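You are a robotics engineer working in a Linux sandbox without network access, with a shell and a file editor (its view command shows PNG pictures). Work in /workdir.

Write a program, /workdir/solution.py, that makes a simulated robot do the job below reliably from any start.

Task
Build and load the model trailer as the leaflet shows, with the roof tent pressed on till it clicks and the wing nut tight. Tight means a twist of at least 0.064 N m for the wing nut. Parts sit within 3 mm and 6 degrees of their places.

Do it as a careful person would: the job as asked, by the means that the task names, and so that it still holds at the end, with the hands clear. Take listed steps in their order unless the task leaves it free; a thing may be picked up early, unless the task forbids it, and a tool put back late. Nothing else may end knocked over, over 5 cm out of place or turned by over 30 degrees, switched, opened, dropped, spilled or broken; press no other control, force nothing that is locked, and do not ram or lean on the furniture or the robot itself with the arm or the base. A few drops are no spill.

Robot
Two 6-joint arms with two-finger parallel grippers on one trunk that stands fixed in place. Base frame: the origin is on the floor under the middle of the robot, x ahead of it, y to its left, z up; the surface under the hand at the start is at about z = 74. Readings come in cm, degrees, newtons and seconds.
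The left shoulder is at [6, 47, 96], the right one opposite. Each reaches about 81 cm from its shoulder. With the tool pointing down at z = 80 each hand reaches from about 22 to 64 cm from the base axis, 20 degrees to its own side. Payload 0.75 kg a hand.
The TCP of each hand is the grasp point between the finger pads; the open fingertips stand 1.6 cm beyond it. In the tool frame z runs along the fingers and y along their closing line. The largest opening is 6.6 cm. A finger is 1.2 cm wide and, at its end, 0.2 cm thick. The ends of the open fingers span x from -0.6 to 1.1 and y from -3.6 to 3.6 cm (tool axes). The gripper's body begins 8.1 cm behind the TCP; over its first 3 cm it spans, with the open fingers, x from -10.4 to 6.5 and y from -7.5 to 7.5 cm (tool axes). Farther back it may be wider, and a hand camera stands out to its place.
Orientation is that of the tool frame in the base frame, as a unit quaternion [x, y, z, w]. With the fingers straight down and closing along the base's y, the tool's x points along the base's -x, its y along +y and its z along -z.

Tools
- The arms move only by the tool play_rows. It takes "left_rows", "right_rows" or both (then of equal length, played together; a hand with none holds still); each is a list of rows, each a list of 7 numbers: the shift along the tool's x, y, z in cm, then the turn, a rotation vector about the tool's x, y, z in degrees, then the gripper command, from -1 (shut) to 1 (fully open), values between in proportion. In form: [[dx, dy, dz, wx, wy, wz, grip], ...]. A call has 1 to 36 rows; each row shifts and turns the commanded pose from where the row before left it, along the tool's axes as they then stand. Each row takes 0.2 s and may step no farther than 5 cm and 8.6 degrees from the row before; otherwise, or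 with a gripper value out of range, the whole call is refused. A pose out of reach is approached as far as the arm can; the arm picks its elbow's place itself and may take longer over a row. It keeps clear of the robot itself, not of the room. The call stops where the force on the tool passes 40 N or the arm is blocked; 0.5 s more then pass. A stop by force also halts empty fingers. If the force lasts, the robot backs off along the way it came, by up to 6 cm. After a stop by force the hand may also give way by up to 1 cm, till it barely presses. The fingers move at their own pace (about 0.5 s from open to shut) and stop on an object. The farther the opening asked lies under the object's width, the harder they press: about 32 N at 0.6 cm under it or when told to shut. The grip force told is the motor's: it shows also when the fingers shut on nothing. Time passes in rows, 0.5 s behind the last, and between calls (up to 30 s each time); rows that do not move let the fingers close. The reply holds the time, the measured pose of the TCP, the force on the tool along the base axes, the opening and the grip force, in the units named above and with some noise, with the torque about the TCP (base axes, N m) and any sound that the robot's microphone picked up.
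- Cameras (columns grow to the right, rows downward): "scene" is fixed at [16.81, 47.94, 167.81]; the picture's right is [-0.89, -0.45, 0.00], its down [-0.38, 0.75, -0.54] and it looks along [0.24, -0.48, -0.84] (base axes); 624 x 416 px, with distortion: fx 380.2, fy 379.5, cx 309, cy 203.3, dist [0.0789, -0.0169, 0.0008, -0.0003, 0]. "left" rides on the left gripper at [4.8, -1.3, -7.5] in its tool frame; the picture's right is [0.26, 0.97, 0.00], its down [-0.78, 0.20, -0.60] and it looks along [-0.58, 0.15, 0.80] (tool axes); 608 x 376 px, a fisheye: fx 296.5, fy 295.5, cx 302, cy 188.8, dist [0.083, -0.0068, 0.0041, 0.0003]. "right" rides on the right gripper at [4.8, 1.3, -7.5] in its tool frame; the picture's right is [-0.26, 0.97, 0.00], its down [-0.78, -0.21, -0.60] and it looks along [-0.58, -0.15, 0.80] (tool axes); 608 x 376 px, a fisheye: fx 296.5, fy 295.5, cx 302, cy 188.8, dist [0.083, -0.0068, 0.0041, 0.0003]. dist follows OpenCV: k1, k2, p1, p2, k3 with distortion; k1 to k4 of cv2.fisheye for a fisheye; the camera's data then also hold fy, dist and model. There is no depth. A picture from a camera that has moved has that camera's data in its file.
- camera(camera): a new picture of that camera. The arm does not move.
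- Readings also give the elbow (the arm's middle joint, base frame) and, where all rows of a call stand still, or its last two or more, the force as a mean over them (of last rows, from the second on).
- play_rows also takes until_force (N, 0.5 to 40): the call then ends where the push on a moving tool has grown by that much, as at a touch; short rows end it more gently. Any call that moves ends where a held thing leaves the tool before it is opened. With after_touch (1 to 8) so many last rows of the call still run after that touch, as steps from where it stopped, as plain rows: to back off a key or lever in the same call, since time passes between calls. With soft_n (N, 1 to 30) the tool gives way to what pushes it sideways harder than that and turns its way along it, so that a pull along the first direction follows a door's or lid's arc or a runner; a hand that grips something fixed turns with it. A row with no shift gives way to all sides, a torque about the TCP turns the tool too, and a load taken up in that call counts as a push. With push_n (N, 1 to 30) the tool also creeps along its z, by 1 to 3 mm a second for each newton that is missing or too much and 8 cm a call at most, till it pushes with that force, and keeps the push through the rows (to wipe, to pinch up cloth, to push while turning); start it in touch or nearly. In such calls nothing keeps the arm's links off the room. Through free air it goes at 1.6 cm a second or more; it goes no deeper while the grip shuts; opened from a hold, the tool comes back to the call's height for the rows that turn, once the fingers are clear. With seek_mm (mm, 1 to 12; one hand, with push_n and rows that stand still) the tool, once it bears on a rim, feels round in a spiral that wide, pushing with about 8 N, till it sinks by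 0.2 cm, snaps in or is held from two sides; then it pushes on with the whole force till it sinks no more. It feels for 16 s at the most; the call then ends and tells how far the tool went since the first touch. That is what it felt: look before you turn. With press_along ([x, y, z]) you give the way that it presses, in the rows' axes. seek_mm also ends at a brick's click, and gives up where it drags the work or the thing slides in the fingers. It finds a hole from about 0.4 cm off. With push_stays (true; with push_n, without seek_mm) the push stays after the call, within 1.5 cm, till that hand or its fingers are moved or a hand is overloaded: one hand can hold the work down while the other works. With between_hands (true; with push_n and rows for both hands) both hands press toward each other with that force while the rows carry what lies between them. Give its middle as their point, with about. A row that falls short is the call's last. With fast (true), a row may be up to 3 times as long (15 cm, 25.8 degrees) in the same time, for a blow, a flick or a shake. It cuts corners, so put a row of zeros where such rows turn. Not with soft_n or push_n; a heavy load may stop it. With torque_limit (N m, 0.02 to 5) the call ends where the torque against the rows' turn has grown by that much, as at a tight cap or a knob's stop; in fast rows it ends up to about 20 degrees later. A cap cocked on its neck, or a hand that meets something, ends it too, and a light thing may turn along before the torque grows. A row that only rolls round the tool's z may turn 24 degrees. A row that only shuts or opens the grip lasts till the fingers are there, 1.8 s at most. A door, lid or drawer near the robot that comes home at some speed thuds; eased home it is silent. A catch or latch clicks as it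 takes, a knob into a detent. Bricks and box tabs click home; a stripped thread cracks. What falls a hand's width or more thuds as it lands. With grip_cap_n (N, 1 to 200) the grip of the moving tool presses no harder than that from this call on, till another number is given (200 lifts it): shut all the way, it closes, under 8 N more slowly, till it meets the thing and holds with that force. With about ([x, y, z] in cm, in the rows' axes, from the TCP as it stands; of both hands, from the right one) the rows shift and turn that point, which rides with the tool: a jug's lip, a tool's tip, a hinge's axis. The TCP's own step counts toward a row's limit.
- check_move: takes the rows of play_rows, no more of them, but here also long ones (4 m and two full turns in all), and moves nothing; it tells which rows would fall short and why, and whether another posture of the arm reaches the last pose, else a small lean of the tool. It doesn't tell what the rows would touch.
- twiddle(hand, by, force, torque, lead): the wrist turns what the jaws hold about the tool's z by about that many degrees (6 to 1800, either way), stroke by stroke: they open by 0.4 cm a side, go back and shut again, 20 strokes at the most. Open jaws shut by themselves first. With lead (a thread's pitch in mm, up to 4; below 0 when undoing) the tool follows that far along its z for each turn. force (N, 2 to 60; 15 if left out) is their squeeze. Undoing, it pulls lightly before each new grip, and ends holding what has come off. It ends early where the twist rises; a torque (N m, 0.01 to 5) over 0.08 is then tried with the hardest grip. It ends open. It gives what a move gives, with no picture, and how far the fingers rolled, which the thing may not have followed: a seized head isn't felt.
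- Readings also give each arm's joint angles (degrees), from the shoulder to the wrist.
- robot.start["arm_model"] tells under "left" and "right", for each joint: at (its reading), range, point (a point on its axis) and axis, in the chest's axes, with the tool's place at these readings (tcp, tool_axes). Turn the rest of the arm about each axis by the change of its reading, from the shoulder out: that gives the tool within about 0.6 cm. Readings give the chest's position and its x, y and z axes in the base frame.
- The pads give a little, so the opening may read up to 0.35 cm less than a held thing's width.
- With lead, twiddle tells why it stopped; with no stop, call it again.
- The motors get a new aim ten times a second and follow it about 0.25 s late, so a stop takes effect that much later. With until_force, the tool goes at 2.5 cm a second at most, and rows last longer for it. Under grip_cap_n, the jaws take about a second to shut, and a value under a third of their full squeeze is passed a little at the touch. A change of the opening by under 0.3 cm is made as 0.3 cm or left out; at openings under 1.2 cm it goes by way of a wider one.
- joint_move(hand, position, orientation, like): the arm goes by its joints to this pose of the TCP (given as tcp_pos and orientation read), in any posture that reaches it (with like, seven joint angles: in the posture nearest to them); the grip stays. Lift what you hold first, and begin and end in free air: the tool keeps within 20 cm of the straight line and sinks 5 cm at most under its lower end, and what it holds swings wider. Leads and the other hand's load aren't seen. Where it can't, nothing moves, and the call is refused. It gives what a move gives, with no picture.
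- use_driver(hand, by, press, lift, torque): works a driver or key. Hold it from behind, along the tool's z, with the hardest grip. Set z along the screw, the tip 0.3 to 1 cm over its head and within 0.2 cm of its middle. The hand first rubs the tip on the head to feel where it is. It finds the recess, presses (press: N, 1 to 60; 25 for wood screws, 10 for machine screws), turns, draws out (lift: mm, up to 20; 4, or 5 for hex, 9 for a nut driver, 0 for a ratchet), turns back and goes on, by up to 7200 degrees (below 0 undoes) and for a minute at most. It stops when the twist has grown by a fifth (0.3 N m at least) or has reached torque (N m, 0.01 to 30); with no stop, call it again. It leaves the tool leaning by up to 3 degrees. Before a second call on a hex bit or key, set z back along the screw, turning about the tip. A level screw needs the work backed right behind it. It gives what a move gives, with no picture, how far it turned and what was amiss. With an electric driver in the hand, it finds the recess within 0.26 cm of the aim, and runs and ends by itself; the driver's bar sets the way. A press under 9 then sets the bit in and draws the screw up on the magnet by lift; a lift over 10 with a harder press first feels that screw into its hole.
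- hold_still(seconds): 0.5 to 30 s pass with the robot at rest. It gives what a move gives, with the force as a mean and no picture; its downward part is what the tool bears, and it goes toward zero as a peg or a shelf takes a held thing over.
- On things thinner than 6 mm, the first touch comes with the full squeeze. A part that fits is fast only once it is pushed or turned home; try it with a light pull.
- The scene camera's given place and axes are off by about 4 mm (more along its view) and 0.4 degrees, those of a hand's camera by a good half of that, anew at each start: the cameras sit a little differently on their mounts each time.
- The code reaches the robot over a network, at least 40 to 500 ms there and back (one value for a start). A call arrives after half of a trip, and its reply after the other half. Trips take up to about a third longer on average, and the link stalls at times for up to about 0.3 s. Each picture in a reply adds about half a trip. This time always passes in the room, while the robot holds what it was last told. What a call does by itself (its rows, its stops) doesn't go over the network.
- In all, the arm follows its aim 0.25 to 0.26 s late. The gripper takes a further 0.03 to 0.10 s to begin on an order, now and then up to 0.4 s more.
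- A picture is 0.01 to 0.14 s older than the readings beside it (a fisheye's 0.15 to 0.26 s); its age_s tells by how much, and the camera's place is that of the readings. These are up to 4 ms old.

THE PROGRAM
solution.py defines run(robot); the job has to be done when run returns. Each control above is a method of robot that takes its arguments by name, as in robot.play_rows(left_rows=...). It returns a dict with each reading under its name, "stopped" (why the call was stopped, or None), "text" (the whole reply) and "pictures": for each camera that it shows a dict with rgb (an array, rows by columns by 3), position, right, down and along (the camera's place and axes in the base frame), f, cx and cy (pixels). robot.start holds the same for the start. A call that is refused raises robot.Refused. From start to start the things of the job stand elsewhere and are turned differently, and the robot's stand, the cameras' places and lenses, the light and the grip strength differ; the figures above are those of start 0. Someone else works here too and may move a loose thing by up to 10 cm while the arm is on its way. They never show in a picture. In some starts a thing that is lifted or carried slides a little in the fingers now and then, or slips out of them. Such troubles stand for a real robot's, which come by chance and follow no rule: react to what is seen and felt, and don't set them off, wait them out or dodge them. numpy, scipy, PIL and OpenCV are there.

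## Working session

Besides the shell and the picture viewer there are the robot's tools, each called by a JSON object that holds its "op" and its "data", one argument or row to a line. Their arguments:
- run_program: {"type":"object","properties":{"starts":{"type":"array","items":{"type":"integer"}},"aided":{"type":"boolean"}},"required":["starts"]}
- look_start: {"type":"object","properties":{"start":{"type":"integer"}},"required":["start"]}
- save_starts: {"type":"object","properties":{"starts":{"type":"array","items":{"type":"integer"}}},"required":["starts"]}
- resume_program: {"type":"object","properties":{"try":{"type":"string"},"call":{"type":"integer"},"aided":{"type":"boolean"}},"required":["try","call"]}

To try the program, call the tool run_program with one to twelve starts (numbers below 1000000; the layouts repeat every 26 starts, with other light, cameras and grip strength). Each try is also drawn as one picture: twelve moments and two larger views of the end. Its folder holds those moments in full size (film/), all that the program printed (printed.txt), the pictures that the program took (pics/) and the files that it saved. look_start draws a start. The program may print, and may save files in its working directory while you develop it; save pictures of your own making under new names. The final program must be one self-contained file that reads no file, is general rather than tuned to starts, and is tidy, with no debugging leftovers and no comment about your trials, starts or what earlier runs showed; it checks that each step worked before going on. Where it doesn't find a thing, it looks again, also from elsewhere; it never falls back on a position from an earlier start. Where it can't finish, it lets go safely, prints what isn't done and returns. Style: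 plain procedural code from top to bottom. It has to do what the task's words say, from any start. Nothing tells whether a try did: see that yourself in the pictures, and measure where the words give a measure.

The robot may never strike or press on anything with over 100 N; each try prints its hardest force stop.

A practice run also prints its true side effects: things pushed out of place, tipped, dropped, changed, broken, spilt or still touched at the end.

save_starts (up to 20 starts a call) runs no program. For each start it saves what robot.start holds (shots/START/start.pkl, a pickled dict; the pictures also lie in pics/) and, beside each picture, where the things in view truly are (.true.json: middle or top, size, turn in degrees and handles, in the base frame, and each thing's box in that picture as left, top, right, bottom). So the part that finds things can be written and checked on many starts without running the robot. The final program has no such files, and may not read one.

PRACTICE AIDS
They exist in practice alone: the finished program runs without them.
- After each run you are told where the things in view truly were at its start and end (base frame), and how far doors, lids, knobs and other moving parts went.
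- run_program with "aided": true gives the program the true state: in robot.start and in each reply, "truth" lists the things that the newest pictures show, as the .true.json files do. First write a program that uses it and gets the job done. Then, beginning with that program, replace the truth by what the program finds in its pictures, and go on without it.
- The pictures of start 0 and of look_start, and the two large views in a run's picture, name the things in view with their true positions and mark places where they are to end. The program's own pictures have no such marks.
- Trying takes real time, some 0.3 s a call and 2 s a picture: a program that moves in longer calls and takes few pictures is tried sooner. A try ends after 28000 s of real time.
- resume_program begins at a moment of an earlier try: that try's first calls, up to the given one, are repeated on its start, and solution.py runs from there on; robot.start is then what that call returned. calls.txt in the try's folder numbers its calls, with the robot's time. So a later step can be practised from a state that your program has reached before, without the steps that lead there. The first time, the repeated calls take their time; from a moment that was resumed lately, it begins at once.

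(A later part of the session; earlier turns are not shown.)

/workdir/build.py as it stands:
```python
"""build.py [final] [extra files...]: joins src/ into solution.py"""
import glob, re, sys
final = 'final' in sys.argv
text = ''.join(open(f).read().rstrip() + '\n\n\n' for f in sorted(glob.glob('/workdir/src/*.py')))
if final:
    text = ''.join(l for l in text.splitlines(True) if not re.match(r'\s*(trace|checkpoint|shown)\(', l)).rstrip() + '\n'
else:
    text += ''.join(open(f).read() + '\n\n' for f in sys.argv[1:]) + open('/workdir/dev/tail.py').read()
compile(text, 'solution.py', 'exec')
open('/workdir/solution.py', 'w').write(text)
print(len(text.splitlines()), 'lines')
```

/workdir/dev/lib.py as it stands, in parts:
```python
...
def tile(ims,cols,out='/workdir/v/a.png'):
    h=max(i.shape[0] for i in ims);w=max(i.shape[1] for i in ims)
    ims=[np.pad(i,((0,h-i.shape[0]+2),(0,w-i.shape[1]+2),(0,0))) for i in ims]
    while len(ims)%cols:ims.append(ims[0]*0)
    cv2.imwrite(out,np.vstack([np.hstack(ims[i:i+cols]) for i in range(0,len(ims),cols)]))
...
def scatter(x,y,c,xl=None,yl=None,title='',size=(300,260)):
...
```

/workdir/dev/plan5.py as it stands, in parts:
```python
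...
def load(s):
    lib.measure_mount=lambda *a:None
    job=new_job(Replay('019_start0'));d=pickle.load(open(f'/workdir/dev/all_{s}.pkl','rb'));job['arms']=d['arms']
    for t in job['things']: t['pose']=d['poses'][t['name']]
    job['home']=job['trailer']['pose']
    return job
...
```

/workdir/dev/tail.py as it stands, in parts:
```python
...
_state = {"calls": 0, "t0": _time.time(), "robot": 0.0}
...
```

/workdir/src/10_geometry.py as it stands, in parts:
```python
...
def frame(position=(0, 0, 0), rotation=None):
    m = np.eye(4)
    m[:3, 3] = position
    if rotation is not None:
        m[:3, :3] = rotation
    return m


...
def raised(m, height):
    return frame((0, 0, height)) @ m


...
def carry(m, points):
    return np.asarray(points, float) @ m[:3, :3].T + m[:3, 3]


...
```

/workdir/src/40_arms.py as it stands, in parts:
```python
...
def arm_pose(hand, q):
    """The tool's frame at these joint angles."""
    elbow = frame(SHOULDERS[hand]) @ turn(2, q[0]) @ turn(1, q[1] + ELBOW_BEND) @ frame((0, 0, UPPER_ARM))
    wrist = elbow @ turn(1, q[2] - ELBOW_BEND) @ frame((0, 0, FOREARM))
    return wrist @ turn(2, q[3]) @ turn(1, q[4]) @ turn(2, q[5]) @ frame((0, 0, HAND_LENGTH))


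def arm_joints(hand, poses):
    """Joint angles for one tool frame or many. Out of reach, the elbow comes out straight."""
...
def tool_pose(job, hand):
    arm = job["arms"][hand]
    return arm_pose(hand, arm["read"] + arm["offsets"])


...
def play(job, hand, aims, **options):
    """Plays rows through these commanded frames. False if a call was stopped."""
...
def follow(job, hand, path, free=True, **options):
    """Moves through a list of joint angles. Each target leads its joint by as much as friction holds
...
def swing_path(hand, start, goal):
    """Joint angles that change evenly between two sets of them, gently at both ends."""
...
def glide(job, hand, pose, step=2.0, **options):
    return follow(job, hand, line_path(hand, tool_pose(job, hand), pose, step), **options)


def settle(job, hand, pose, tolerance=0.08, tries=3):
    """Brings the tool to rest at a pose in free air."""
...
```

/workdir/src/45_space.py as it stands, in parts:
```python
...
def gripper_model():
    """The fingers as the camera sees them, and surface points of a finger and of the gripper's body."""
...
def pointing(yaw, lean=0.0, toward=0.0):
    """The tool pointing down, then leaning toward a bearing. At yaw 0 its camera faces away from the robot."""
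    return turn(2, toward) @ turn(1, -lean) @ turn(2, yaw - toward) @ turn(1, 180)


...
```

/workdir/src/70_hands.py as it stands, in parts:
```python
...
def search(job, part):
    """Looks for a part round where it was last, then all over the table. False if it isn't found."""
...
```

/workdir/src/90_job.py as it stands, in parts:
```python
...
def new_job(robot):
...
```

{"op": "run_program", "data": {
  "starts": [0,17]
}}

```text
start 0: the program ran to its end; ended at 74 s after 420 calls; force stops 0; side effects: none; picture: runs/021_start0/film.png
truly, at the start (base frame, cm): model water tank middle [66.6, 27.2, 75.9], turned -46.0 degrees; model cool box middle [57.0, 22.7, 76.6], turned -90.0 degrees; model tool chest middle [57.0, 15.4, 76.4], turned -90.0 degrees; model gas bottle middle [34.8, 15.7, 77.1], turned -174.0 degrees; model fuel can middle [49.0, 30.7, 77.1], turned -90.0 degrees; model mudguard middle [48.5, 36.8, 75.1], turned -179.0 degrees; long side panel middle [33.5, 4.2, 77.0], turned -90.0 degrees; short end panel middle [38.0, -34.3, 77.0], turned -90.0 degrees; rack hoop middle [47.8, -32.3, 79.8], turned -90.0 degrees; model fuel can middle [49.0, 23.9, 77.1], turned -90.0 degrees; model mudguard middle [31.0, 33.2, 75.6], turned -7.0 degrees; long side panel middle [33.5, -16.8, 77.0], turned -90.0 degrees; short end panel middle [33.0, -34.3, 77.0], turned -90.0 degrees; rack hoop middle [43.0, -32.3, 79.8], turned -90.0 degrees; roof rack middle [56.5, -35.8, 77.6], turned -90.0 degrees; trailer spare wheel middle [40.5, 17.7, 76.1], turned -90.0 degrees
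truly, at the end (base frame, cm): model water tank middle [66.6, 27.2, 75.9], turned -46.0 degrees; model cool box middle [57.0, 22.7, 76.6], turned -90.0 degrees; model tool chest middle [57.0, 15.4, 76.4], turned -90.0 degrees; model gas bottle middle [34.8, 15.7, 77.1], turned -174.0 degrees; model fuel can middle [49.0, 30.7, 77.1], turned -90.0 degrees; model mudguard middle [48.5, 36.8, 75.1], turned -179.0 degrees; long side panel middle [33.5, 4.2, 77.0], turned -90.0 degrees; short end panel middle [38.0, -34.3, 77.0], turned -90.0 degrees; rack hoop middle [47.8, -32.3, 79.8], turned -90.0 degrees; model fuel can middle [49.0, 23.9, 77.1], turned -90.0 degrees; model mudguard middle [31.0, 33.2, 75.6], turned -7.0 degrees; long side panel middle [33.5, -16.8, 77.0], turned -90.0 degrees; short end panel middle [33.0, -34.3, 77.0], turned -90.0 degrees; rack hoop middle [43.0, -32.3, 79.8], turned -90.0 degrees; roof rack middle [56.5, -35.8, 77.6], turned -90.0 degrees; trailer spare wheel middle [40.5, 17.7, 76.1], turned -90.0 degrees
began 10:33:26
ended 10:34:45 calls 0 real 79 in robot 0 cpu 4

start 17: the program ran to its end; ended at 104 s after 420 calls; force stops 0; side effects: none; picture: runs/021_start17/film.png
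truly, at the start (base frame, cm): model water tank middle [57.0, 35.2, 76.8], turned -90.0 degrees; model cool box middle [57.0, 27.7, 76.6], turned -90.0 degrees; model tool chest middle [57.0, 20.4, 76.4], turned -90.0 degrees; model gas bottle middle [49.1, 36.7, 77.1], turned 173.0 degrees; model fuel can middle [41.1, 35.5, 77.1], turned -180.0 degrees; model mudguard middle [46.6, 41.7, 75.1], turned -175.0 degrees; long side panel middle [33.5, 9.2, 77.0], turned -90.0 degrees; short end panel middle [38.0, -29.3, 77.0], turned -90.0 degrees; rack hoop middle [47.8, -27.3, 79.8], turned -90.0 degrees; model fuel can middle [49.0, 28.9, 77.1], turned -90.0 degrees; model mudguard middle [28.3, 36.9, 75.5], turned -96.0 degrees; long side panel middle [33.5, -11.8, 77.0], turned -90.0 degrees; short end panel middle [33.0, -29.3, 77.0], turned -90.0 degrees; rack hoop middle [43.0, -27.3, 79.8], turned -90.0 degrees; roof rack middle [56.5, -30.8, 77.6], turned -90.0 degrees; trailer spare wheel middle [40.5, 22.7, 76.1], turned -90.0 degrees
truly, at the end (base frame, cm): model water tank middle [57.0, 35.2, 76.8], turned -90.0 degrees; model cool box middle [57.0, 27.7, 76.6], turned -90.0 degrees; model tool chest middle [57.0, 20.4, 76.4], turned -90.0 degrees; model gas bottle middle [49.1, 36.7, 77.1], turned 173.0 degrees; model fuel can middle [41.1, 35.5, 77.1], turned -180.0 degrees; model mudguard middle [46.6, 41.7, 75.1], turned -175.0 degrees; long side panel middle [33.5, 9.2, 77.0], turned -90.0 degrees; short end panel middle [38.0, -29.3, 77.0], turned -90.0 degrees; rack hoop middle [47.8, -27.3, 79.8], turned -90.0 degrees; model fuel can middle [49.0, 28.9, 77.1], turned -90.0 degrees; model mudguard middle [28.3, 36.9, 75.5], turned -96.0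 degrees; long side panel middle [33.5, -11.8, 77.0], turned -90.0 degrees; short end panel middle [33.0, -29.3, 77.0], turned -90.0 degrees; rack hoop middle [43.0, -27.3, 79.8], turned -90.0 degrees; roof rack middle [56.5, -30.8, 77.6], turned -90.0 degrees; trailer spare wheel middle [40.5, 22.7, 76.1], turned -90.0 degrees
began 10:33:24
ended 10:34:58 calls 0 real 94 in robot 0 cpu 4
```

```bash
cd /workdir/dev; python3 - <<'E'
import pickle,collections,re
D=pickle.load(open('/workdir/runs/021_start0/body.pkl','rb'))+pickle.load(open('/workdir/runs/021_start17/body.pkl','rb'))
c=collections.Counter(re.sub(r'[-\d.]+','#',t)[:260] for _,_,t in D)
for k,v in c.most_common(12): print(v,k)
print([t for _,_,t in D if 'body' in t][:3])
E
```

```text
672 every row is in reach
39 right hand would fall short: row # (row #: the arm would meet the robot's body; short by # cm and # degrees; no clear posture reaches the last pose from here; it does with the tool turned by [#, #, #] degrees about the base axes)
24 left hand would fall short: row # (row #: the arm would meet the robot's body; short by # cm and # degrees; no clear posture reaches the last pose from here; it does with the tool turned by [#, #, #] degrees about the base axes)
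19 left hand would fall short: row #, # (row #: the arm would meet the robot's body; short by # cm and # degrees; no clear posture reaches the last pose from here)
15 right hand would fall short: row # (row #: the arm would meet the robot's body; short by # cm and # degrees; no clear posture reaches the last pose from here)
15 left hand would fall short: row # (row #: the arm would meet the robot's body; short by # cm and # degrees; no clear posture reaches the last pose from here)
14 right hand would fall short: row #, # (row #: the arm would meet the robot's body; short by # cm and # degrees; no clear posture reaches the last pose from here)
12 right hand would fall short: row #, #, # (row #: the arm would meet the robot's body; short by # cm and # degrees; no clear posture reaches the last pose from here)
7 left hand would fall short: row #, # (row #: the arm would meet the robot's body; short by # cm and # degrees; no clear posture reaches the last pose from here; it does with the tool turned by [#, #, #] degrees about the base axes)
6 right hand would fall short: row #, # (row #: the arm would meet the robot's body; short by # cm and # degrees; no clear posture reaches the last pose from here; it does with the tool turned by [#, #, #] degrees about the base axes)
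4 left hand would fall short: row #, #, # (row #: the arm would meet the robot's body; short by # cm and # degrees; no clear posture reaches the last pose from here)
4 left hand would fall short: row #, #, #, # (row #: the arm would meet the other arm; short by # cm and # degrees; no clear posture reaches the last pose from here; it does with the tool turned by [#, #, #] degrees about the base axes)
["right hand would fall short: row 7, 8 (row 7: the arm would meet the robot's body; short by 2.0 cm and 4.0 degrees; no clear posture reaches the last pose from here)", "left hand would fall short: row 8 (row 8: the arm would meet the robot's body; short by 2.7 cm and 14.0 degrees; no clear posture reaches the last pose from here; it does with the tool turned by [3.0, 11.0, -9.0] degrees about the base axes)", "right hand would fall short: row 7, 8 (row 7: the arm would meet the robot's body; short by 0.8 cm and 3.0 degrees; no clear posture reaches the last pose from here)"]
```

```bash
cd /workdir/dev; cat > body.py <<'E'
from lib import *
import re
D=pickle.load(open('/workdir/runs/021_start0/body.pkl','rb'))+pickle.load(open('/workdir/runs/021_start17/body.pkl','rb'))
P,Y=[],[]
for hand,qs,t in D:
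    if 'every row' in t: bad=[]
    elif "robot's body" in t: bad=[int(x) for x in re.search(r'row ([\d, ]+) \(',t)[1].split(',')]
    else: continue
    for i,q in enumerate(qs):
        m=arm_pose(hand,q)
        if hand=='right': m=np.diag([1,-1,1,1])@m@np.diag([1,-1,1,1])
        P.append(m);Y.append(i+1 in bad)
P,Y=np.array(P),np.array(Y);print(len(Y),Y.sum())
if __name__=='__main__':
  W=P[:,:3,3]-19.97*P[:,:3,2]
  ims=[]
  for nm,X in (('wrist',W),('tcp',P[:,:3,3]),('mid',P[:,:3,3]-10*P[:,:3,2])):
    o=np.argsort(Y);c=np.where(Y,1,-1)[o];X=X[o]
    ims+=[scatter(X[:,1],X[:,0],c,xl=(-20,70),yl=(0,45),title=nm+' y-x',size=(600,330)),scatter(X[:,2],X[:,0],c,xl=(70,125),yl=(0,45),title=nm+' z-x',size=(600,330))]
  tile(ims,2)
E
python3 body.py
```

```text
6632 239
```

View /workdir/v/a.png

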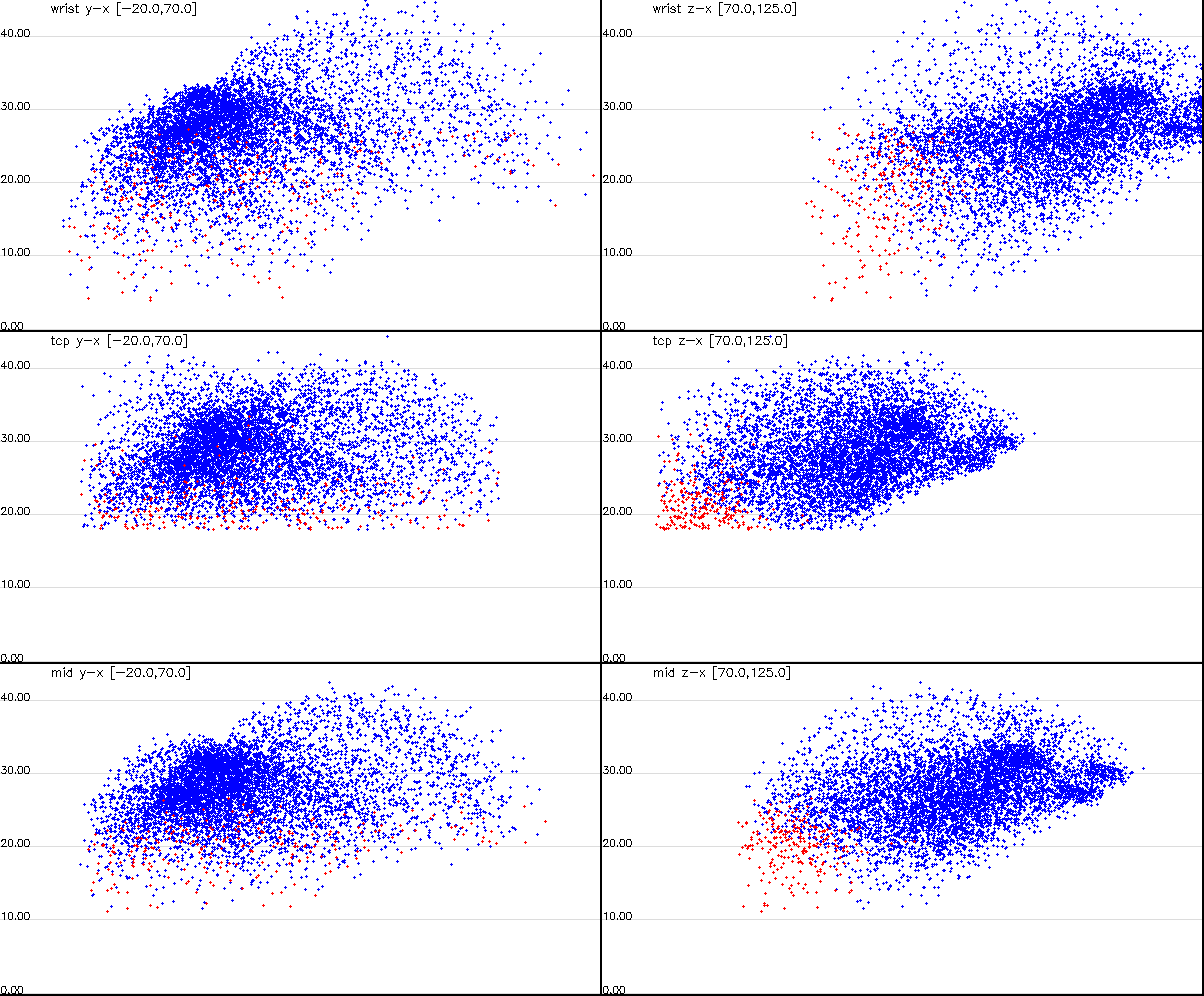

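```bash
cd /workdir/dev; cat > body2.py <<'E'
from body import *
from scipy.optimize import minimize
near=(P[:,2,3]<92)
Pn,Yn=P[near],Y[near];print(len(Yn))
def depth(p,K):
    X0,Z0=p[:2];S=p[2:].reshape(K,4);out=[]
    for x,y,z,r in S:
        for s in (1,-1):
            c=Pn@np.array([x,s*y,z,1]);dx,dz=c[:,0]-X0,c[:,2]-Z0
            out.append(r-(np.hypot(np.maximum(dx,0),np.maximum(dz,0))+np.minimum(np.maximum(dx,dz),0)))
    return np.max(out,0)
def loss(p,K):
    d=depth(p,K)*np.where(Yn,1,-1);return np.logaddexp(0,-3*d).sum()+0.01*(p[5::4]**2).sum()
for init in ([17,84,0,0,-1,3,0,5,-9,4,-7,0,-12,4,4,0,-9,4,0,0,-20,5],):
    K=(len(init)-2)//4;r=minimize(loss,np.array(init,float),args=(K,),method='Powell',options={'maxiter':30});r=minimize(loss,r.x,args=(K,))
    d=depth(r.x,K);print(r.fun,r.x[:2],r.x[2:].reshape(K,4),'wrong',((d>0)!=Yn).sum(),np.sort(d[Yn])[:8],np.sort(d[~Yn])[-8:])
G=gripper_model();pts=np.vstack([G['body'][::3],(G['finger'][::10]+(0,3.3,0)),(G['finger'][::10]+(0,3.3,0))*(1,-1,1)])
W=np.einsum('nij,kj->nki',Pn[:,:3,:3],pts)+Pn[:,None,:3,3]
for Z0 in (80,82,84,85,86,87,88,90):
    m=np.where(W[...,2]<Z0,W[...,0],99).min(1)
    print(Z0,'bad: max x',np.sort(m[Yn])[-6:],' ok: below',[(x,int((m[~Yn]<x).sum()),int((m[Yn]>x).sum())) for x in (16,18,20,22,24)])
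E
python3 body2.py
```

```text
6632 239
2848
142.17606278656234 [16.91 82.62] [[  0.2    2.19  -0.34   2.56]
 [  0.02   3.66  -5.73   3.82]
 [ -7.51  -0.44 -11.21   3.84]
 [  4.3   -0.    -7.55   2.08]
 [ -2.96  -0.   -41.2   -0.  ]] wrong 34 [-4.18 -3.96 -3.38 -2.48 -2.47 -2.37 -2.15 -0.96] [0.29 0.29 0.34 0.45 0.48 0.6  0.62 0.88]
80 bad: max x [99. 99. 99. 99. 99. 99.]  ok: below [(16, 0, 157), (18, 2, 108), (20, 53, 70), (22, 114, 54), (24, 176, 48)]
82 bad: max x [99. 99. 99. 99. 99. 99.]  ok: below [(16, 1, 111), (18, 23, 39), (20, 129, 25), (22, 242, 18), (24, 349, 15)]
84 bad: max x [21.12 21.35 24.94 99.   99.   99.  ]  ok: below [(16, 16, 54), (18, 94, 9), (20, 254, 7), (22, 415, 4), (24, 571, 4)]
85 bad: max x [20.62 20.78 24.94 99.   99.   99.  ]  ok: below [(16, 51, 42), (18, 159, 8), (20, 341, 6), (22, 524, 4), (24, 701, 4)]
86 bad: max x [17.42 19.09 20.62 99.   99.   99.  ]  ok: below [(16, 88, 29), (18, 244, 5), (20, 440, 4), (22, 662, 3), (24, 880, 3)]
87 bad: max x [17.   17.21 20.54 22.68 99.   99.  ]  ok: below [(16, 131, 20), (18, 321, 4), (20, 544, 4), (22, 809, 3), (24, 1034, 2)]
88 bad: max x [16.61 16.61 16.8  16.82 16.86 16.9 ]  ok: below [(16, 186, 15), (18, 412, 0), (20, 682, 0), (22, 977, 0), (24, 1234, 0)]
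90 bad: max x [16.24 16.34 16.44 16.61 16.82 16.9 ]  ok: below [(16, 328, 10), (18, 626, 0), (20, 971, 0), (22, 1321, 0), (24, 1643, 0)]
```

```bash
cd /workdir/dev; cat > body3.py <<'E'
from body import *
G=gripper_model();pts=np.vstack([G['body'],(G['finger'][::4]+(0,3.3,0)),(G['finger'][::4]+(0,3.3,0))*(1,-1,1)])
near=(P[:,2,3]<92);Pn,Yn=P[near],Y[near]
W=np.einsum('nij,kj->nki',Pn[:,:3,:3],pts)+Pn[:,None,:3,3]
for Z0 in (84,85,86,87):
  for X0 in (16.5,17,17.5,18):
    d=np.maximum(W[...,0]-X0,W[...,2]-Z0);k=d.argmin(1);m=d.min(1)
    print(X0,Z0,'missed',(m[Yn]>0).sum(),'worst',m[Yn].max().round(1),'needless',(m[~Yn]<0).sum())
d=np.maximum(W[...,0]-17,W[...,2]-85);k=d.argmin(1);m=d.min(1)
for i in np.flatnonzero(Yn&(m>0)): print(m[i].round(1),W[i,k[i]],pts[k[i]],Pn[i,:3,3],Pn[i,:3,2])
E
python3 body3.py
```

```text
6632 239
16.5 84 missed 30 worst 3.4 needless 43
17 84 missed 15 worst 3.4 needless 60
17.5 84 missed 9 worst 3.4 needless 90
18 84 missed 9 worst 3.4 needless 119
16.5 85 missed 21 worst 2.4 needless 82
17 85 missed 9 worst 2.4 needless 107
17.5 85 missed 8 worst 2.4 needless 146
18 85 missed 6 worst 2.4 needless 190
16.5 86 missed 14 worst 1.4 needless 124
17 86 missed 6 worst 1.4 needless 160
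17.5 86 missed 5 worst 1.4 needless 214
18 86 missed 5 worst 1.4 needless 272
16.5 87 missed 8 worst 0.5 needless 191
17 87 missed 3 worst 0.5 needless 239
17.5 87 missed 3 worst 0.4 needless 301
18 87 missed 3 worst 0.4 needless 354
0.1 [17.02 52.27 85.08] [-9.67  1.53 -9.6 ] [26.22 46.6  76.65] [ 0.01 -0.23 -0.97]
0.1 [16.73 50.54 85.14] [-10.4  -3.2  -9.6] [27.87 42.13 81.19] [ 0.07 -0.73 -0.68]
2.4 [16.3  51.28 87.43] [0.76 3.42 1.63] [19.19 53.42 88.85] [-0.15  0.1  -0.98]
2.1 [18.95 46.63 87.05] [-5.26 -1.81 -9.6 ] [22.33 42.18 77.47] [-0.2  -0.29 -0.94]
2.3 [16.31 49.63 87.28] [ 0.76 -3.42  1.63] [19.9  50.49 88.41] [-0.08 -0.31 -0.95]
0.8 [17.79 55.97 84.83] [-10.4  -3.2  -9.6] [23.62 42.89 82.51] [-0.11 -0.65 -0.75]
1.3 [18.32 40.85 86.04] [-5.99  3.2  -9.6 ] [23.04 44.6  75.94] [-0.2   0.26 -0.95]
0.0 [17.04 45.13 84.98] [ 2.   -5.63 -4.6 ] [21.99 47.09 79.64] [-0.08 -0.13 -0.99]
1.6 [15.5  49.81 86.63] [-0.09  3.3   1.66] [18.65 49.1  88.44] [-0.19 -0.56 -0.81]
```

```bash
cd /workdir/dev; cat x_fine.py | head -50; echo ------; cat x_steps.py | head -40; ls *.py | tr '\n' ' '
```

```text
SLACK = np.array([0.09, 0.75, 0.25, 0.1, 0.17, 0.1])
LEAST = np.array([0.04, 0.12, 0.1, 0.1, 0.1, 0.15])


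def follow(job, hand, path, free=True, gain=0.8, least=LEAST, **options):
    arm = job["arms"][hand]
    at, targets, moved = arm["read"], [], np.zeros(6, bool)
    target = arm_joints(hand, arm["aim"])
    for joints in path:
        step = joints - arm["offsets"] - at
        going = (np.abs(step) > least) | (moved & (step * arm["sense"] > 0))
        turned = going & (step * arm["sense"] < 0)
        arm["sense"] = np.where(turned, -arm["sense"], arm["sense"])
        if turned.any() and not targets:
            targets.append(np.where(turned, at - arm["bias"] + arm["sense"] * SLACK, target))
        at, moved = np.where(going, at + step, at), moved | going
        target = np.where(going, at - arm["bias"] + arm["sense"] * SLACK, target)
        targets.append(target)
    done = play(job, hand, [arm_pose(hand, joints) for joints in targets + targets[-1:]], **options)
    if done and free:
        arm["bias"] += np.where(moved, gain * np.clip(arm["read"] - at, -1.5, 1.5), 0)
    return done


def run(robot):
    job = {"robot": robot, "reply": robot.start, "arms": {h: new_arm(robot.start, h) for h in HANDS}}
    random = np.random.default_rng(1)
    for arm in job["arms"].values():
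        arm["sense"], arm["bias"] = np.ones(6), np.array([0, 0.4, 0, 0, 0.1, 0])
    hand = "right"
    arm = job["arms"][hand]
    point = np.array([0, 0, 4.0])
    def err(pose):
        now = tool_pose(job, hand)
        return np.r_[carry(now, point) - carry(pose, point), np.degrees(Rotation.from_matrix(now[:3, :3] @ pose[:3, :3].T).as_rotvec())]
    def redistribute(pose):
        q = arm["read"] + arm["offsets"]
        now = tool_pose(job, hand)
        J = np.array([np.r_[carry(arm_pose(hand, q + s), point) - carry(now, point), np.degrees(Rotation.from_matrix(arm_pose(hand, q + s)[:3, :3] @ now[:3, :3].T).as_rotvec())] for s in 0.01 * np.eye(6)]).T / 0.01
        W = 1 / np.array([0.04, 0.04, 0.15, 0.5, 0.5, 0.3])
        best = None
        for mask in range(64):
            use = np.array([mask >> k & 1 for k in range(6)], bool)
            d = np.zeros(6)
            if use.any():
                d[use] = np.linalg.lstsq(W[:, None] * J[:, use], -W * err(pose), rcond=None)[0]
            cost = np.sum((W * (J @ d + err(pose))) ** 2) + use @ np.array([1, 1.5, 2.5, 0.7, 1.5, 0.5]) + 1.5 * np.sum(use & (d * arm["sense"] < 0))
            if best is None or cost < best[0]:
                best = cost, d
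        return q + best[1]
------
def run(robot):
    hand = "right"
    job = {"robot": robot, "reply": robot.start, "arms": {h: new_arm(robot.start, h) for h in HANDS}}
    arm = job["arms"][hand]
    q = np.array([36, 33, 58, 1, 87, 36.0])
    play(job, hand, [arm_pose(hand, j) for j in swing_path(hand, arm["read"], q)])
    for k in range(3):
        play(job, hand, [arm_pose(hand, q)] * 3)
    for j, size, n in ((4, 0.3, 4), (2, 0.4, 5), (1, 0.4, 6), (0, 0.12, 5), (3, 0.3, 3), (5, 0.3, 3)):
        for sign in [1] * n + [-1] * n + [0]:
            q[j] += sign * size
            play(job, hand, [arm_pose(hand, q)] * 3)
body.py body2.py body3.py calib1.py cam.py col.py cover.py d1.py drv.py edge1.py ins.py jan.py jd.py jd2.py jd3.py jd4.py jn.py jx.py kin.py lib.py map1.py meas.py mem.py mkjobs.py models_new.py ov.py plan1.py plan2.py plan3.py plan4.py plan5.py q1.py q2.py q3.py q4.py q5.py q6.py resurvey.py say.py seq.py sfm1.py sfm2.py sheet.py st.py t1.py t10.py t11.py t12.py t2.py t3.py t4.py t5.py t6.py t7.py t8.py t9.py tail.py tstat.py tune.py tune_a.py tune_b.py tune_c.py tune_d.py tune_e.py tune_f.py x_body.py x_far.py x_fine.py x_ins.py x_joint.py x_joint2.py x_nut.py x_steps.py x_survey.py x_survey2.py z.py 
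```

```bash
cd /workdir; cat > dev/x_dab.py <<'E'
def run(robot):
    job = new_job(robot)
    random, out, hand = np.random.default_rng(1), [], "right"
    arm, foot = job["arms"][hand], np.array([0.4, 0, 4.0])
    follow(job, "left", swing_path("left", job["arms"]["left"]["read"], arm_joints("left", frame((32, 42, 100)) @ pointing(0))))
    def err(pose): return carry(tool_pose(job, hand), foot) - carry(pose, foot)
    for where in (frame((52, -9, 89)) @ pointing(90, 10, 90), frame((41, -9, 89)) @ pointing(90, 15, 90), frame((43, 0, 90)) @ pointing(0, 15, 0), frame((46, -19, 92)) @ pointing(0)):
        follow(job, hand, swing_path(hand, arm["read"], arm_joints(hand, raised(where, 2))))
        for n in range(32):
            goal = frame((*random.uniform(-0.2, 0.2, 2), 0)) @ where
            mode, calls = n % 4, _state["calls"]
            glide(job, hand, raised(goal, 1.0), 0.7)
            for attempt in range(6):
                if attempt:
                    glide(job, hand, raised(goal, 0.7), 0.7)
                if mode == 0:
                    settle(job, hand, goal, 0.07, 2)
                else:
                    glide(job, hand, goal, (1.0, 0.25, 0.25)[mode - 1])
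                e0 = err(goal)
                if np.hypot(*e0[:2]) < 0.08 + 0.01 * attempt and abs(e0[2]) < 0.25:
                    break
            sense = arm["sense"].copy()
            if mode < 3:
                glide(job, hand, raised(goal, -0.5), (0.3, 0.3, 0.15)[mode], free=False)
            else:
                q0, q1 = arm_joints(hand, goal), arm_joints(hand, raised(goal, -0.5))
                t = arm_joints(hand, arm["aim"])
                play(job, hand, [arm_pose(hand, t + (q1 - q0) * s) for s in (0.25, 0.5, 0.75, 1, 1)])
            out.append((mode, attempt, _state["calls"] - calls, e0, err(raised(goal, -0.5)), sense != arm["sense"], arm["read"] - arm_joints(hand, raised(goal, -0.5)), arm_joints(hand, raised(goal, -0.5)) - arm_joints(hand, goal)))
    _pickle.dump(out, open("dab.pkl", "wb"))
E
python3 build.py dev/x_dab.py
```

```text
2207 lines
```

{"op": "run_program", "data": {
  "starts": [27,36]
}}

```text
start 27: the program ran to its end; ended at 1372 s after 1021 calls; force stops 0; side effects: none; picture: runs/022_start27/film.png
truly, at the start (base frame, cm): model water tank middle [64.6, 27.6, 76.5], turned 38.0 degrees; model cool box middle [57.0, 27.7, 76.6], turned -90.0 degrees; model tool chest middle [57.0, 20.4, 76.4], turned -90.0 degrees; model gas bottle middle [49.0, 23.2, 77.1], turned -90.0 degrees; model fuel can middle [43.6, 42.0, 76.2], turned -22.0 degrees; model mudguard middle [41.5, 32.7, 76.0], turned -90.0 degrees; long side panel middle [33.5, 9.2, 77.0], turned -90.0 degrees; short end panel middle [38.0, -29.3, 77.0], turned -90.0 degrees; rack hoop middle [47.8, -27.3, 79.8], turned -90.0 degrees; model fuel can middle [26.1, 26.3, 74.8], turned -123.0 degrees; model mudguard middle [32.4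, 40.0, 75.6], turned -52.0 degrees; long side panel middle [33.5, -11.8, 77.0], turned -90.0 degrees; short end panel middle [33.0, -29.3, 77.0], turned -90.0 degrees; rack hoop middle [43.0, -27.3, 79.8], turned -90.0 degrees; roof rack middle [56.5, -30.8, 77.6], turned -90.0 degrees; trailer spare wheel middle [40.5, 22.7, 76.1], turned -90.0 degrees
truly, at the end (base frame, cm): model water tank middle [64.6, 27.6, 76.5], turned 38.0 degrees; model cool box middle [57.0, 27.7, 76.6], turned -90.0 degrees; model tool chest middle [57.0, 20.4, 76.4], turned -90.0 degrees; model gas bottle middle [49.0, 23.2, 77.1], turned -90.0 degrees; model fuel can middle [43.6, 42.0, 76.2], turned -22.0 degrees; model mudguard middle [41.5, 32.7, 76.0], turned -90.0 degrees; long side panel middle [33.5, 9.2, 77.0], turned -90.0 degrees; short end panel middle [38.0, -29.3, 77.0], turned -90.0 degrees; rack hoop middle [47.8, -27.3, 79.8], turned -90.0 degrees; model fuel can middle [26.1, 26.3, 74.8], turned -123.0 degrees; model mudguard middle [32.4, 40.0, 75.6], turned -52.0 degrees; long side panel middle [33.5, -11.8, 77.0], turned -90.0 degrees; short end panel middle [33.0, -29.3, 77.0], turned -90.0 degrees; rack hoop middle [43.0, -27.3, 79.8], turned -90.0 degrees; roof rack middle [56.5, -30.8, 77.6], turned -90.0 degrees; trailer spare wheel middle [40.5, 22.7, 76.1], turned -90.0 degrees
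began 10:38:36
ended 10:50:24 calls 1021 real 708 in robot 703 cpu 7

start 36: the program ran to its end; ended at 1613 s after 988 calls; force stops 0; side effects: none; picture: runs/022_start36/film.png
truly, at the start (base frame, cm): model water tank middle [57.0, 35.2, 76.8], turned -90.0 degrees; model cool box middle [66.6, 25.5, 75.7], turned 135.0 degrees; model tool chest middle [57.0, 20.4, 76.4], turned -90.0 degrees; model gas bottle middle [49.0, 23.2, 77.1], turned -90.0 degrees; model fuel can middle [49.9, 38.4, 77.1], turned -15.0 degrees; model mudguard middle [43.2, 39.9, 75.6], turned 60.0 degrees; long side panel middle [33.5, 9.2, 77.0], turned -90.0 degrees; short end panel middle [38.0, -29.3, 77.0], turned -90.0 degrees; rack hoop middle [47.8, -27.3, 79.8], turned -90.0 degrees; model fuel can middle [28.5, 42.0, 74.8], turned 41.0 degrees; model mudguard middle [31.2, 30.2, 75.6], turned 23.0 degrees; long side panel middle [33.5, -11.8, 77.0], turned -90.0 degrees; short end panel middle [33.0, -29.3, 77.0], turned -90.0 degrees; rack hoop middle [43.0, -27.3, 79.8], turned -90.0 degrees; roof rack middle [56.5, -30.8, 77.6], turned -90.0 degrees; trailer spare wheel middle [40.5, 22.7, 76.1], turned -90.0 degrees
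truly, at the end (base frame, cm): model water tank middle [57.0, 35.2, 76.8], turned -90.0 degrees; model cool box middle [66.6, 25.5, 75.7], turned 135.0 degrees; model tool chest middle [57.0, 20.4, 76.4], turned -90.0 degrees; model gas bottle middle [49.0, 23.2, 77.1], turned -90.0 degrees; model fuel can middle [49.9, 38.4, 77.1], turned -15.0 degrees; model mudguard middle [43.2, 39.9, 75.6], turned 60.0 degrees; long side panel middle [33.5, 9.2, 77.0], turned -90.0 degrees; short end panel middle [38.0, -29.3, 77.0], turned -90.0 degrees; rack hoop middle [47.8, -27.3, 79.8], turned -90.0 degrees; model fuel can middle [28.5, 42.0, 74.8], turned 41.0 degrees; model mudguard middle [31.2, 30.2, 75.6], turned 23.0 degrees; long side panel middle [33.5, -11.8, 77.0], turned -90.0 degrees; short end panel middle [33.0, -29.3, 77.0], turned -90.0 degrees; rack hoop middle [43.0, -27.3, 79.8], turned -90.0 degrees; roof rack middle [56.5, -30.8, 77.6], turned -90.0 degrees; trailer spare wheel middle [40.5, 22.7, 76.1], turned -90.0 degrees
began 10:38:35
ended 10:51:57 calls 988 real 803 in robot 798 cpu 7
```

```bash
cd /workdir/dev; cat > dab.py <<'E'
from lib import *
import sys
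for s in sys.argv[1:]:
  D=pickle.load(open(f'/workdir/runs/{s}/dab.pkl','rb'));print(s)
  for w in range(4):
    print(' place',w,'dq',D[32*w][7])
    for m in range(4):
        R=[d for d in D[32*w:32*w+32] if d[0]==m]
        e0=np.array([d[3] for d in R]);e=np.array([d[4] for d in R])
        print('   mode',m,'att %.1f calls %.1f'%(np.mean([d[1] for d in R]),np.mean([d[2] for d in R])),'ready rms %.2f'%np.sqrt((e0[:,:2]**2).sum(1).mean()),'end rms %.2f'%np.sqrt((e[:,:2]**2).sum(1).mean()),'drift mean',(e-e0).mean(0),'sd',(e-e0).std(0),'rev',np.sum([d[5] for d in R],0),'jerr sd',np.std([d[6] for d in R],0))
E
python3 dab.py 022_start27 022_start36
```

```text
022_start27
 place 0 dq [ 0.    0.05  0.86  0.02 -0.9  -0.13]
   mode 0 att 1.1 calls 7.1 ready rms 0.05 end rms 0.09 drift mean [-0.02 -0.02  0.08] sd [0.06 0.04 0.2 ] rev [3 1 0 4 0 2] jerr sd [0.06 0.16 0.47 0.11 0.39 0.2 ]
   mode 1 att 2.2 calls 7.5 ready rms 0.06 end rms 0.09 drift mean [0.01 0.   0.01] sd [0.05 0.04 0.22] rev [2 1 0 1 0 3] jerr sd [0.02 0.14 0.26 0.09 0.17 0.2 ]
   mode 2 att 1.9 calls 6.8 ready rms 0.10 end rms 0.10 drift mean [0.02 0.01 0.06] sd [0.11 0.1  0.25] rev [0 3 0 1 0 1] jerr sd [0.04 0.27 0.47 0.08 0.31 0.09]
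   mode 3 att 2.9 calls 8.8 ready rms 0.09 end rms 0.10 drift mean [0.01 0.01 0.11] sd [0.07 0.05 0.25] rev [0 0 0 0 0 0] jerr sd [0.04 0.25 0.57 0.11 0.42 0.19]
 place 1 dq [ 0.    0.36  0.4   0.1  -0.74 -0.2 ]
   mode 0 att 1.4 calls 8.1 ready rms 0.05 end rms 0.10 drift mean [0.05 0.01 0.09] sd [0.07 0.06 0.09] rev [2 0 1 2 2 1] jerr sd [0.04 0.08 0.19 0.05 0.26 0.14]
   mode 1 att 2.9 calls 8.8 ready rms 0.10 end rms 0.17 drift mean [0.05 0.08 0.01] sd [0.11 0.04 0.09] rev [3 0 0 2 0 1] jerr sd [0.04 0.09 0.14 0.18 0.17 0.05]
   mode 2 att 2.5 calls 8.0 ready rms 0.06 end rms 0.11 drift mean [0.05 0.02 0.  ] sd [0.07 0.06 0.12] rev [3 0 0 1 0 1] jerr sd [0.05 0.11 0.23 0.1  0.21 0.12]
   mode 3 att 2.6 calls 8.2 ready rms 0.09 end rms 0.14 drift mean [0.05 0.05 0.14] sd [0.04 0.05 0.14] rev [0 0 0 0 0 0] jerr sd [0.09 0.21 0.09 0.23 0.11 0.3 ]
 place 2 dq [ 0.    0.11  0.75 -0.04 -0.84  0.19]
   mode 0 att 1.6 calls 8.9 ready rms 0.08 end rms 0.13 drift mean [0.01 0.06 0.06] sd [0.11 0.1  0.34] rev [1 0 1 1 2 1] jerr sd [0.04 0.27 0.75 0.04 0.52 0.18]
   mode 1 att 2.4 calls 7.8 ready rms 0.08 end rms 0.10 drift mean [-0.02  0.02  0.  ] sd [0.07 0.1  0.43] rev [0 4 0 3 0 0] jerr sd [0.06 0.18 0.7  0.13 0.56 0.17]
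   mode 2 att 2.6 calls 8.2 ready rms 0.07 end rms 0.14 drift mean [0.03 0.07 0.13] sd [0.08 0.12 0.12] rev [1 4 0 0 0 0] jerr sd [0.05 0.17 0.33 0.09 0.24 0.16]
   mode 3 att 2.0 calls 7.0 ready rms 0.08 end rms 0.07 drift mean [-0.01 -0.01  0.04] sd [0.04 0.03 0.09] rev [0 0 0 0 0 0] jerr sd [0.05 0.2  0.42 0.13 0.25 0.22]
 place 3 dq [ 0.    0.26  0.54 -0.   -0.81  0.  ]
   mode 0 att 1.4 calls 8.1 ready rms 0.07 end rms 0.09 drift mean [ 0.07 -0.01  0.12] sd [0.07 0.04 0.13] rev [0 0 1 1 2 1] jerr sd [0.07 0.18 0.19 0.11 0.16 0.17]
   mode 1 att 2.5 calls 8.0 ready rms 0.09 end rms 0.11 drift mean [ 0.04  0.01 -0.04] sd [0.07 0.06 0.12] rev [2 0 0 1 0 2] jerr sd [0.04 0.11 0.23 0.09 0.2  0.14]
   mode 2 att 3.0 calls 9.0 ready rms 0.10 end rms 0.14 drift mean [ 0.05 -0.   -0.07] sd [0.11 0.07 0.17] rev [2 1 0 4 0 0] jerr sd [0.05 0.1  0.25 0.07 0.27 0.13]
   mode 3 att 1.9 calls 6.8 ready rms 0.11 end rms 0.13 drift mean [0.05 0.04 0.1 ] sd [0.05 0.03 0.11] rev [0 0 0 0 0 0] jerr sd [0.06 0.19 0.29 0.1  0.3  0.15]
022_start36
 place 0 dq [ 0.    0.05  0.86  0.02 -0.9  -0.13]
   mode 0 att 1.9 calls 9.5 ready rms 0.05 end rms 0.17 drift mean [0.09 0.02 0.08] sd [0.13 0.13 0.38] rev [1 2 2 1 3 2] jerr sd [0.05 0.26 1.05 0.15 0.66 0.16]
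   mode 1 att 1.2 calls 5.5 ready rms 0.06 end rms 0.08 drift mean [ 0.   -0.03 -0.09] sd [0.06 0.04 0.28] rev [1 2 0 0 0 3] jerr sd [0.04 0.13 0.42 0.1  0.35 0.26]
   mode 2 att 2.2 calls 7.5 ready rms 0.06 end rms 0.18 drift mean [ 0.01 -0.05 -0.03] sd [0.11 0.13 0.44] rev [0 3 0 0 0 2] jerr sd [0.05 0.2  0.54 0.17 0.41 0.09]
   mode 3 att 2.1 calls 7.2 ready rms 0.08 end rms 0.12 drift mean [0.05 0.02 0.1 ] sd [0.09 0.06 0.3 ] rev [0 0 0 0 0 0] jerr sd [0.03 0.28 0.55 0.09 0.33 0.2 ]
 place 1 dq [ 0.    0.36  0.4   0.1  -0.74 -0.2 ]
   mode 0 att 0.9 calls 6.6 ready rms 0.06 end rms 0.09 drift mean [0.02 0.01 0.03] sd [0.04 0.08 0.1 ] rev [2 0 1 2 2 0] jerr sd [0.06 0.1  0.17 0.11 0.15 0.11]
   mode 1 att 2.2 calls 7.5 ready rms 0.07 end rms 0.12 drift mean [0.07 0.02 0.01] sd [0.05 0.05 0.16] rev [0 0 0 1 0 0] jerr sd [0.03 0.12 0.16 0.12 0.18 0.19]
   mode 2 att 3.0 calls 9.0 ready rms 0.08 end rms 0.12 drift mean [0.06 0.   0.01] sd [0.06 0.04 0.09] rev [0 0 0 2 0 5] jerr sd [0.07 0.06 0.21 0.12 0.16 0.3 ]
   mode 3 att 3.6 calls 10.2 ready rms 0.10 end rms 0.14 drift mean [0.07 0.01 0.05] sd [0.06 0.05 0.09] rev [0 0 0 0 0 0] jerr sd [0.07 0.12 0.21 0.17 0.2  0.3 ]
 place 2 dq [ 0.    0.11  0.75 -0.04 -0.84  0.19]
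   mode 0 att 1.8 calls 8.9 ready rms 0.06 end rms 0.08 drift mean [-0.01 -0.    0.01] sd [0.06 0.08 0.27] rev [0 1 2 1 3 1] jerr sd [0.03 0.12 0.5  0.08 0.39 0.1 ]
   mode 1 att 2.2 calls 7.5 ready rms 0.07 end rms 0.09 drift mean [-0.01 -0.06  0.03] sd [0.07 0.07 0.37] rev [0 1 0 2 0 5] jerr sd [0.03 0.16 0.42 0.11 0.33 0.15]
   mode 2 att 2.1 calls 7.2 ready rms 0.07 end rms 0.07 drift mean [0.01 0.03 0.11] sd [0.05 0.08 0.27] rev [0 1 1 2 0 2] jerr sd [0.04 0.19 0.4  0.05 0.33 0.18]
   mode 3 att 0.8 calls 4.5 ready rms 0.06 end rms 0.09 drift mean [0.   0.01 0.1 ] sd [0.06 0.08 0.26] rev [0 0 0 0 0 0] jerr sd [0.04 0.18 0.5  0.1  0.4  0.19]
 place 3 dq [ 0.    0.26  0.54 -0.   -0.81  0.  ]
   mode 0 att 1.1 calls 7.4 ready rms 0.07 end rms 0.08 drift mean [-0.    0.03  0.09] sd [0.06 0.07 0.14] rev [0 0 2 0 3 1] jerr sd [0.05 0.11 0.22 0.06 0.31 0.13]
   mode 1 att 2.0 calls 7.0 ready rms 0.08 end rms 0.12 drift mean [ 0.02  0.   -0.01] sd [0.08 0.07 0.11] rev [1 0 0 1 0 0] jerr sd [0.05 0.14 0.16 0.05 0.16 0.05]
   mode 2 att 2.9 calls 8.8 ready rms 0.10 end rms 0.16 drift mean [0.06 0.09 0.12] sd [0.09 0.06 0.13] rev [3 1 0 2 0 0] jerr sd [0.08 0.19 0.29 0.11 0.25 0.09]
   mode 3 att 2.8 calls 8.5 ready rms 0.06 end rms 0.10 drift mean [0.02 0.03 0.16] sd [0.06 0.03 0.14] rev [0 0 0 0 0 0] jerr sd [0.04 0.19 0.24 0.07 0.3  0.06]
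```

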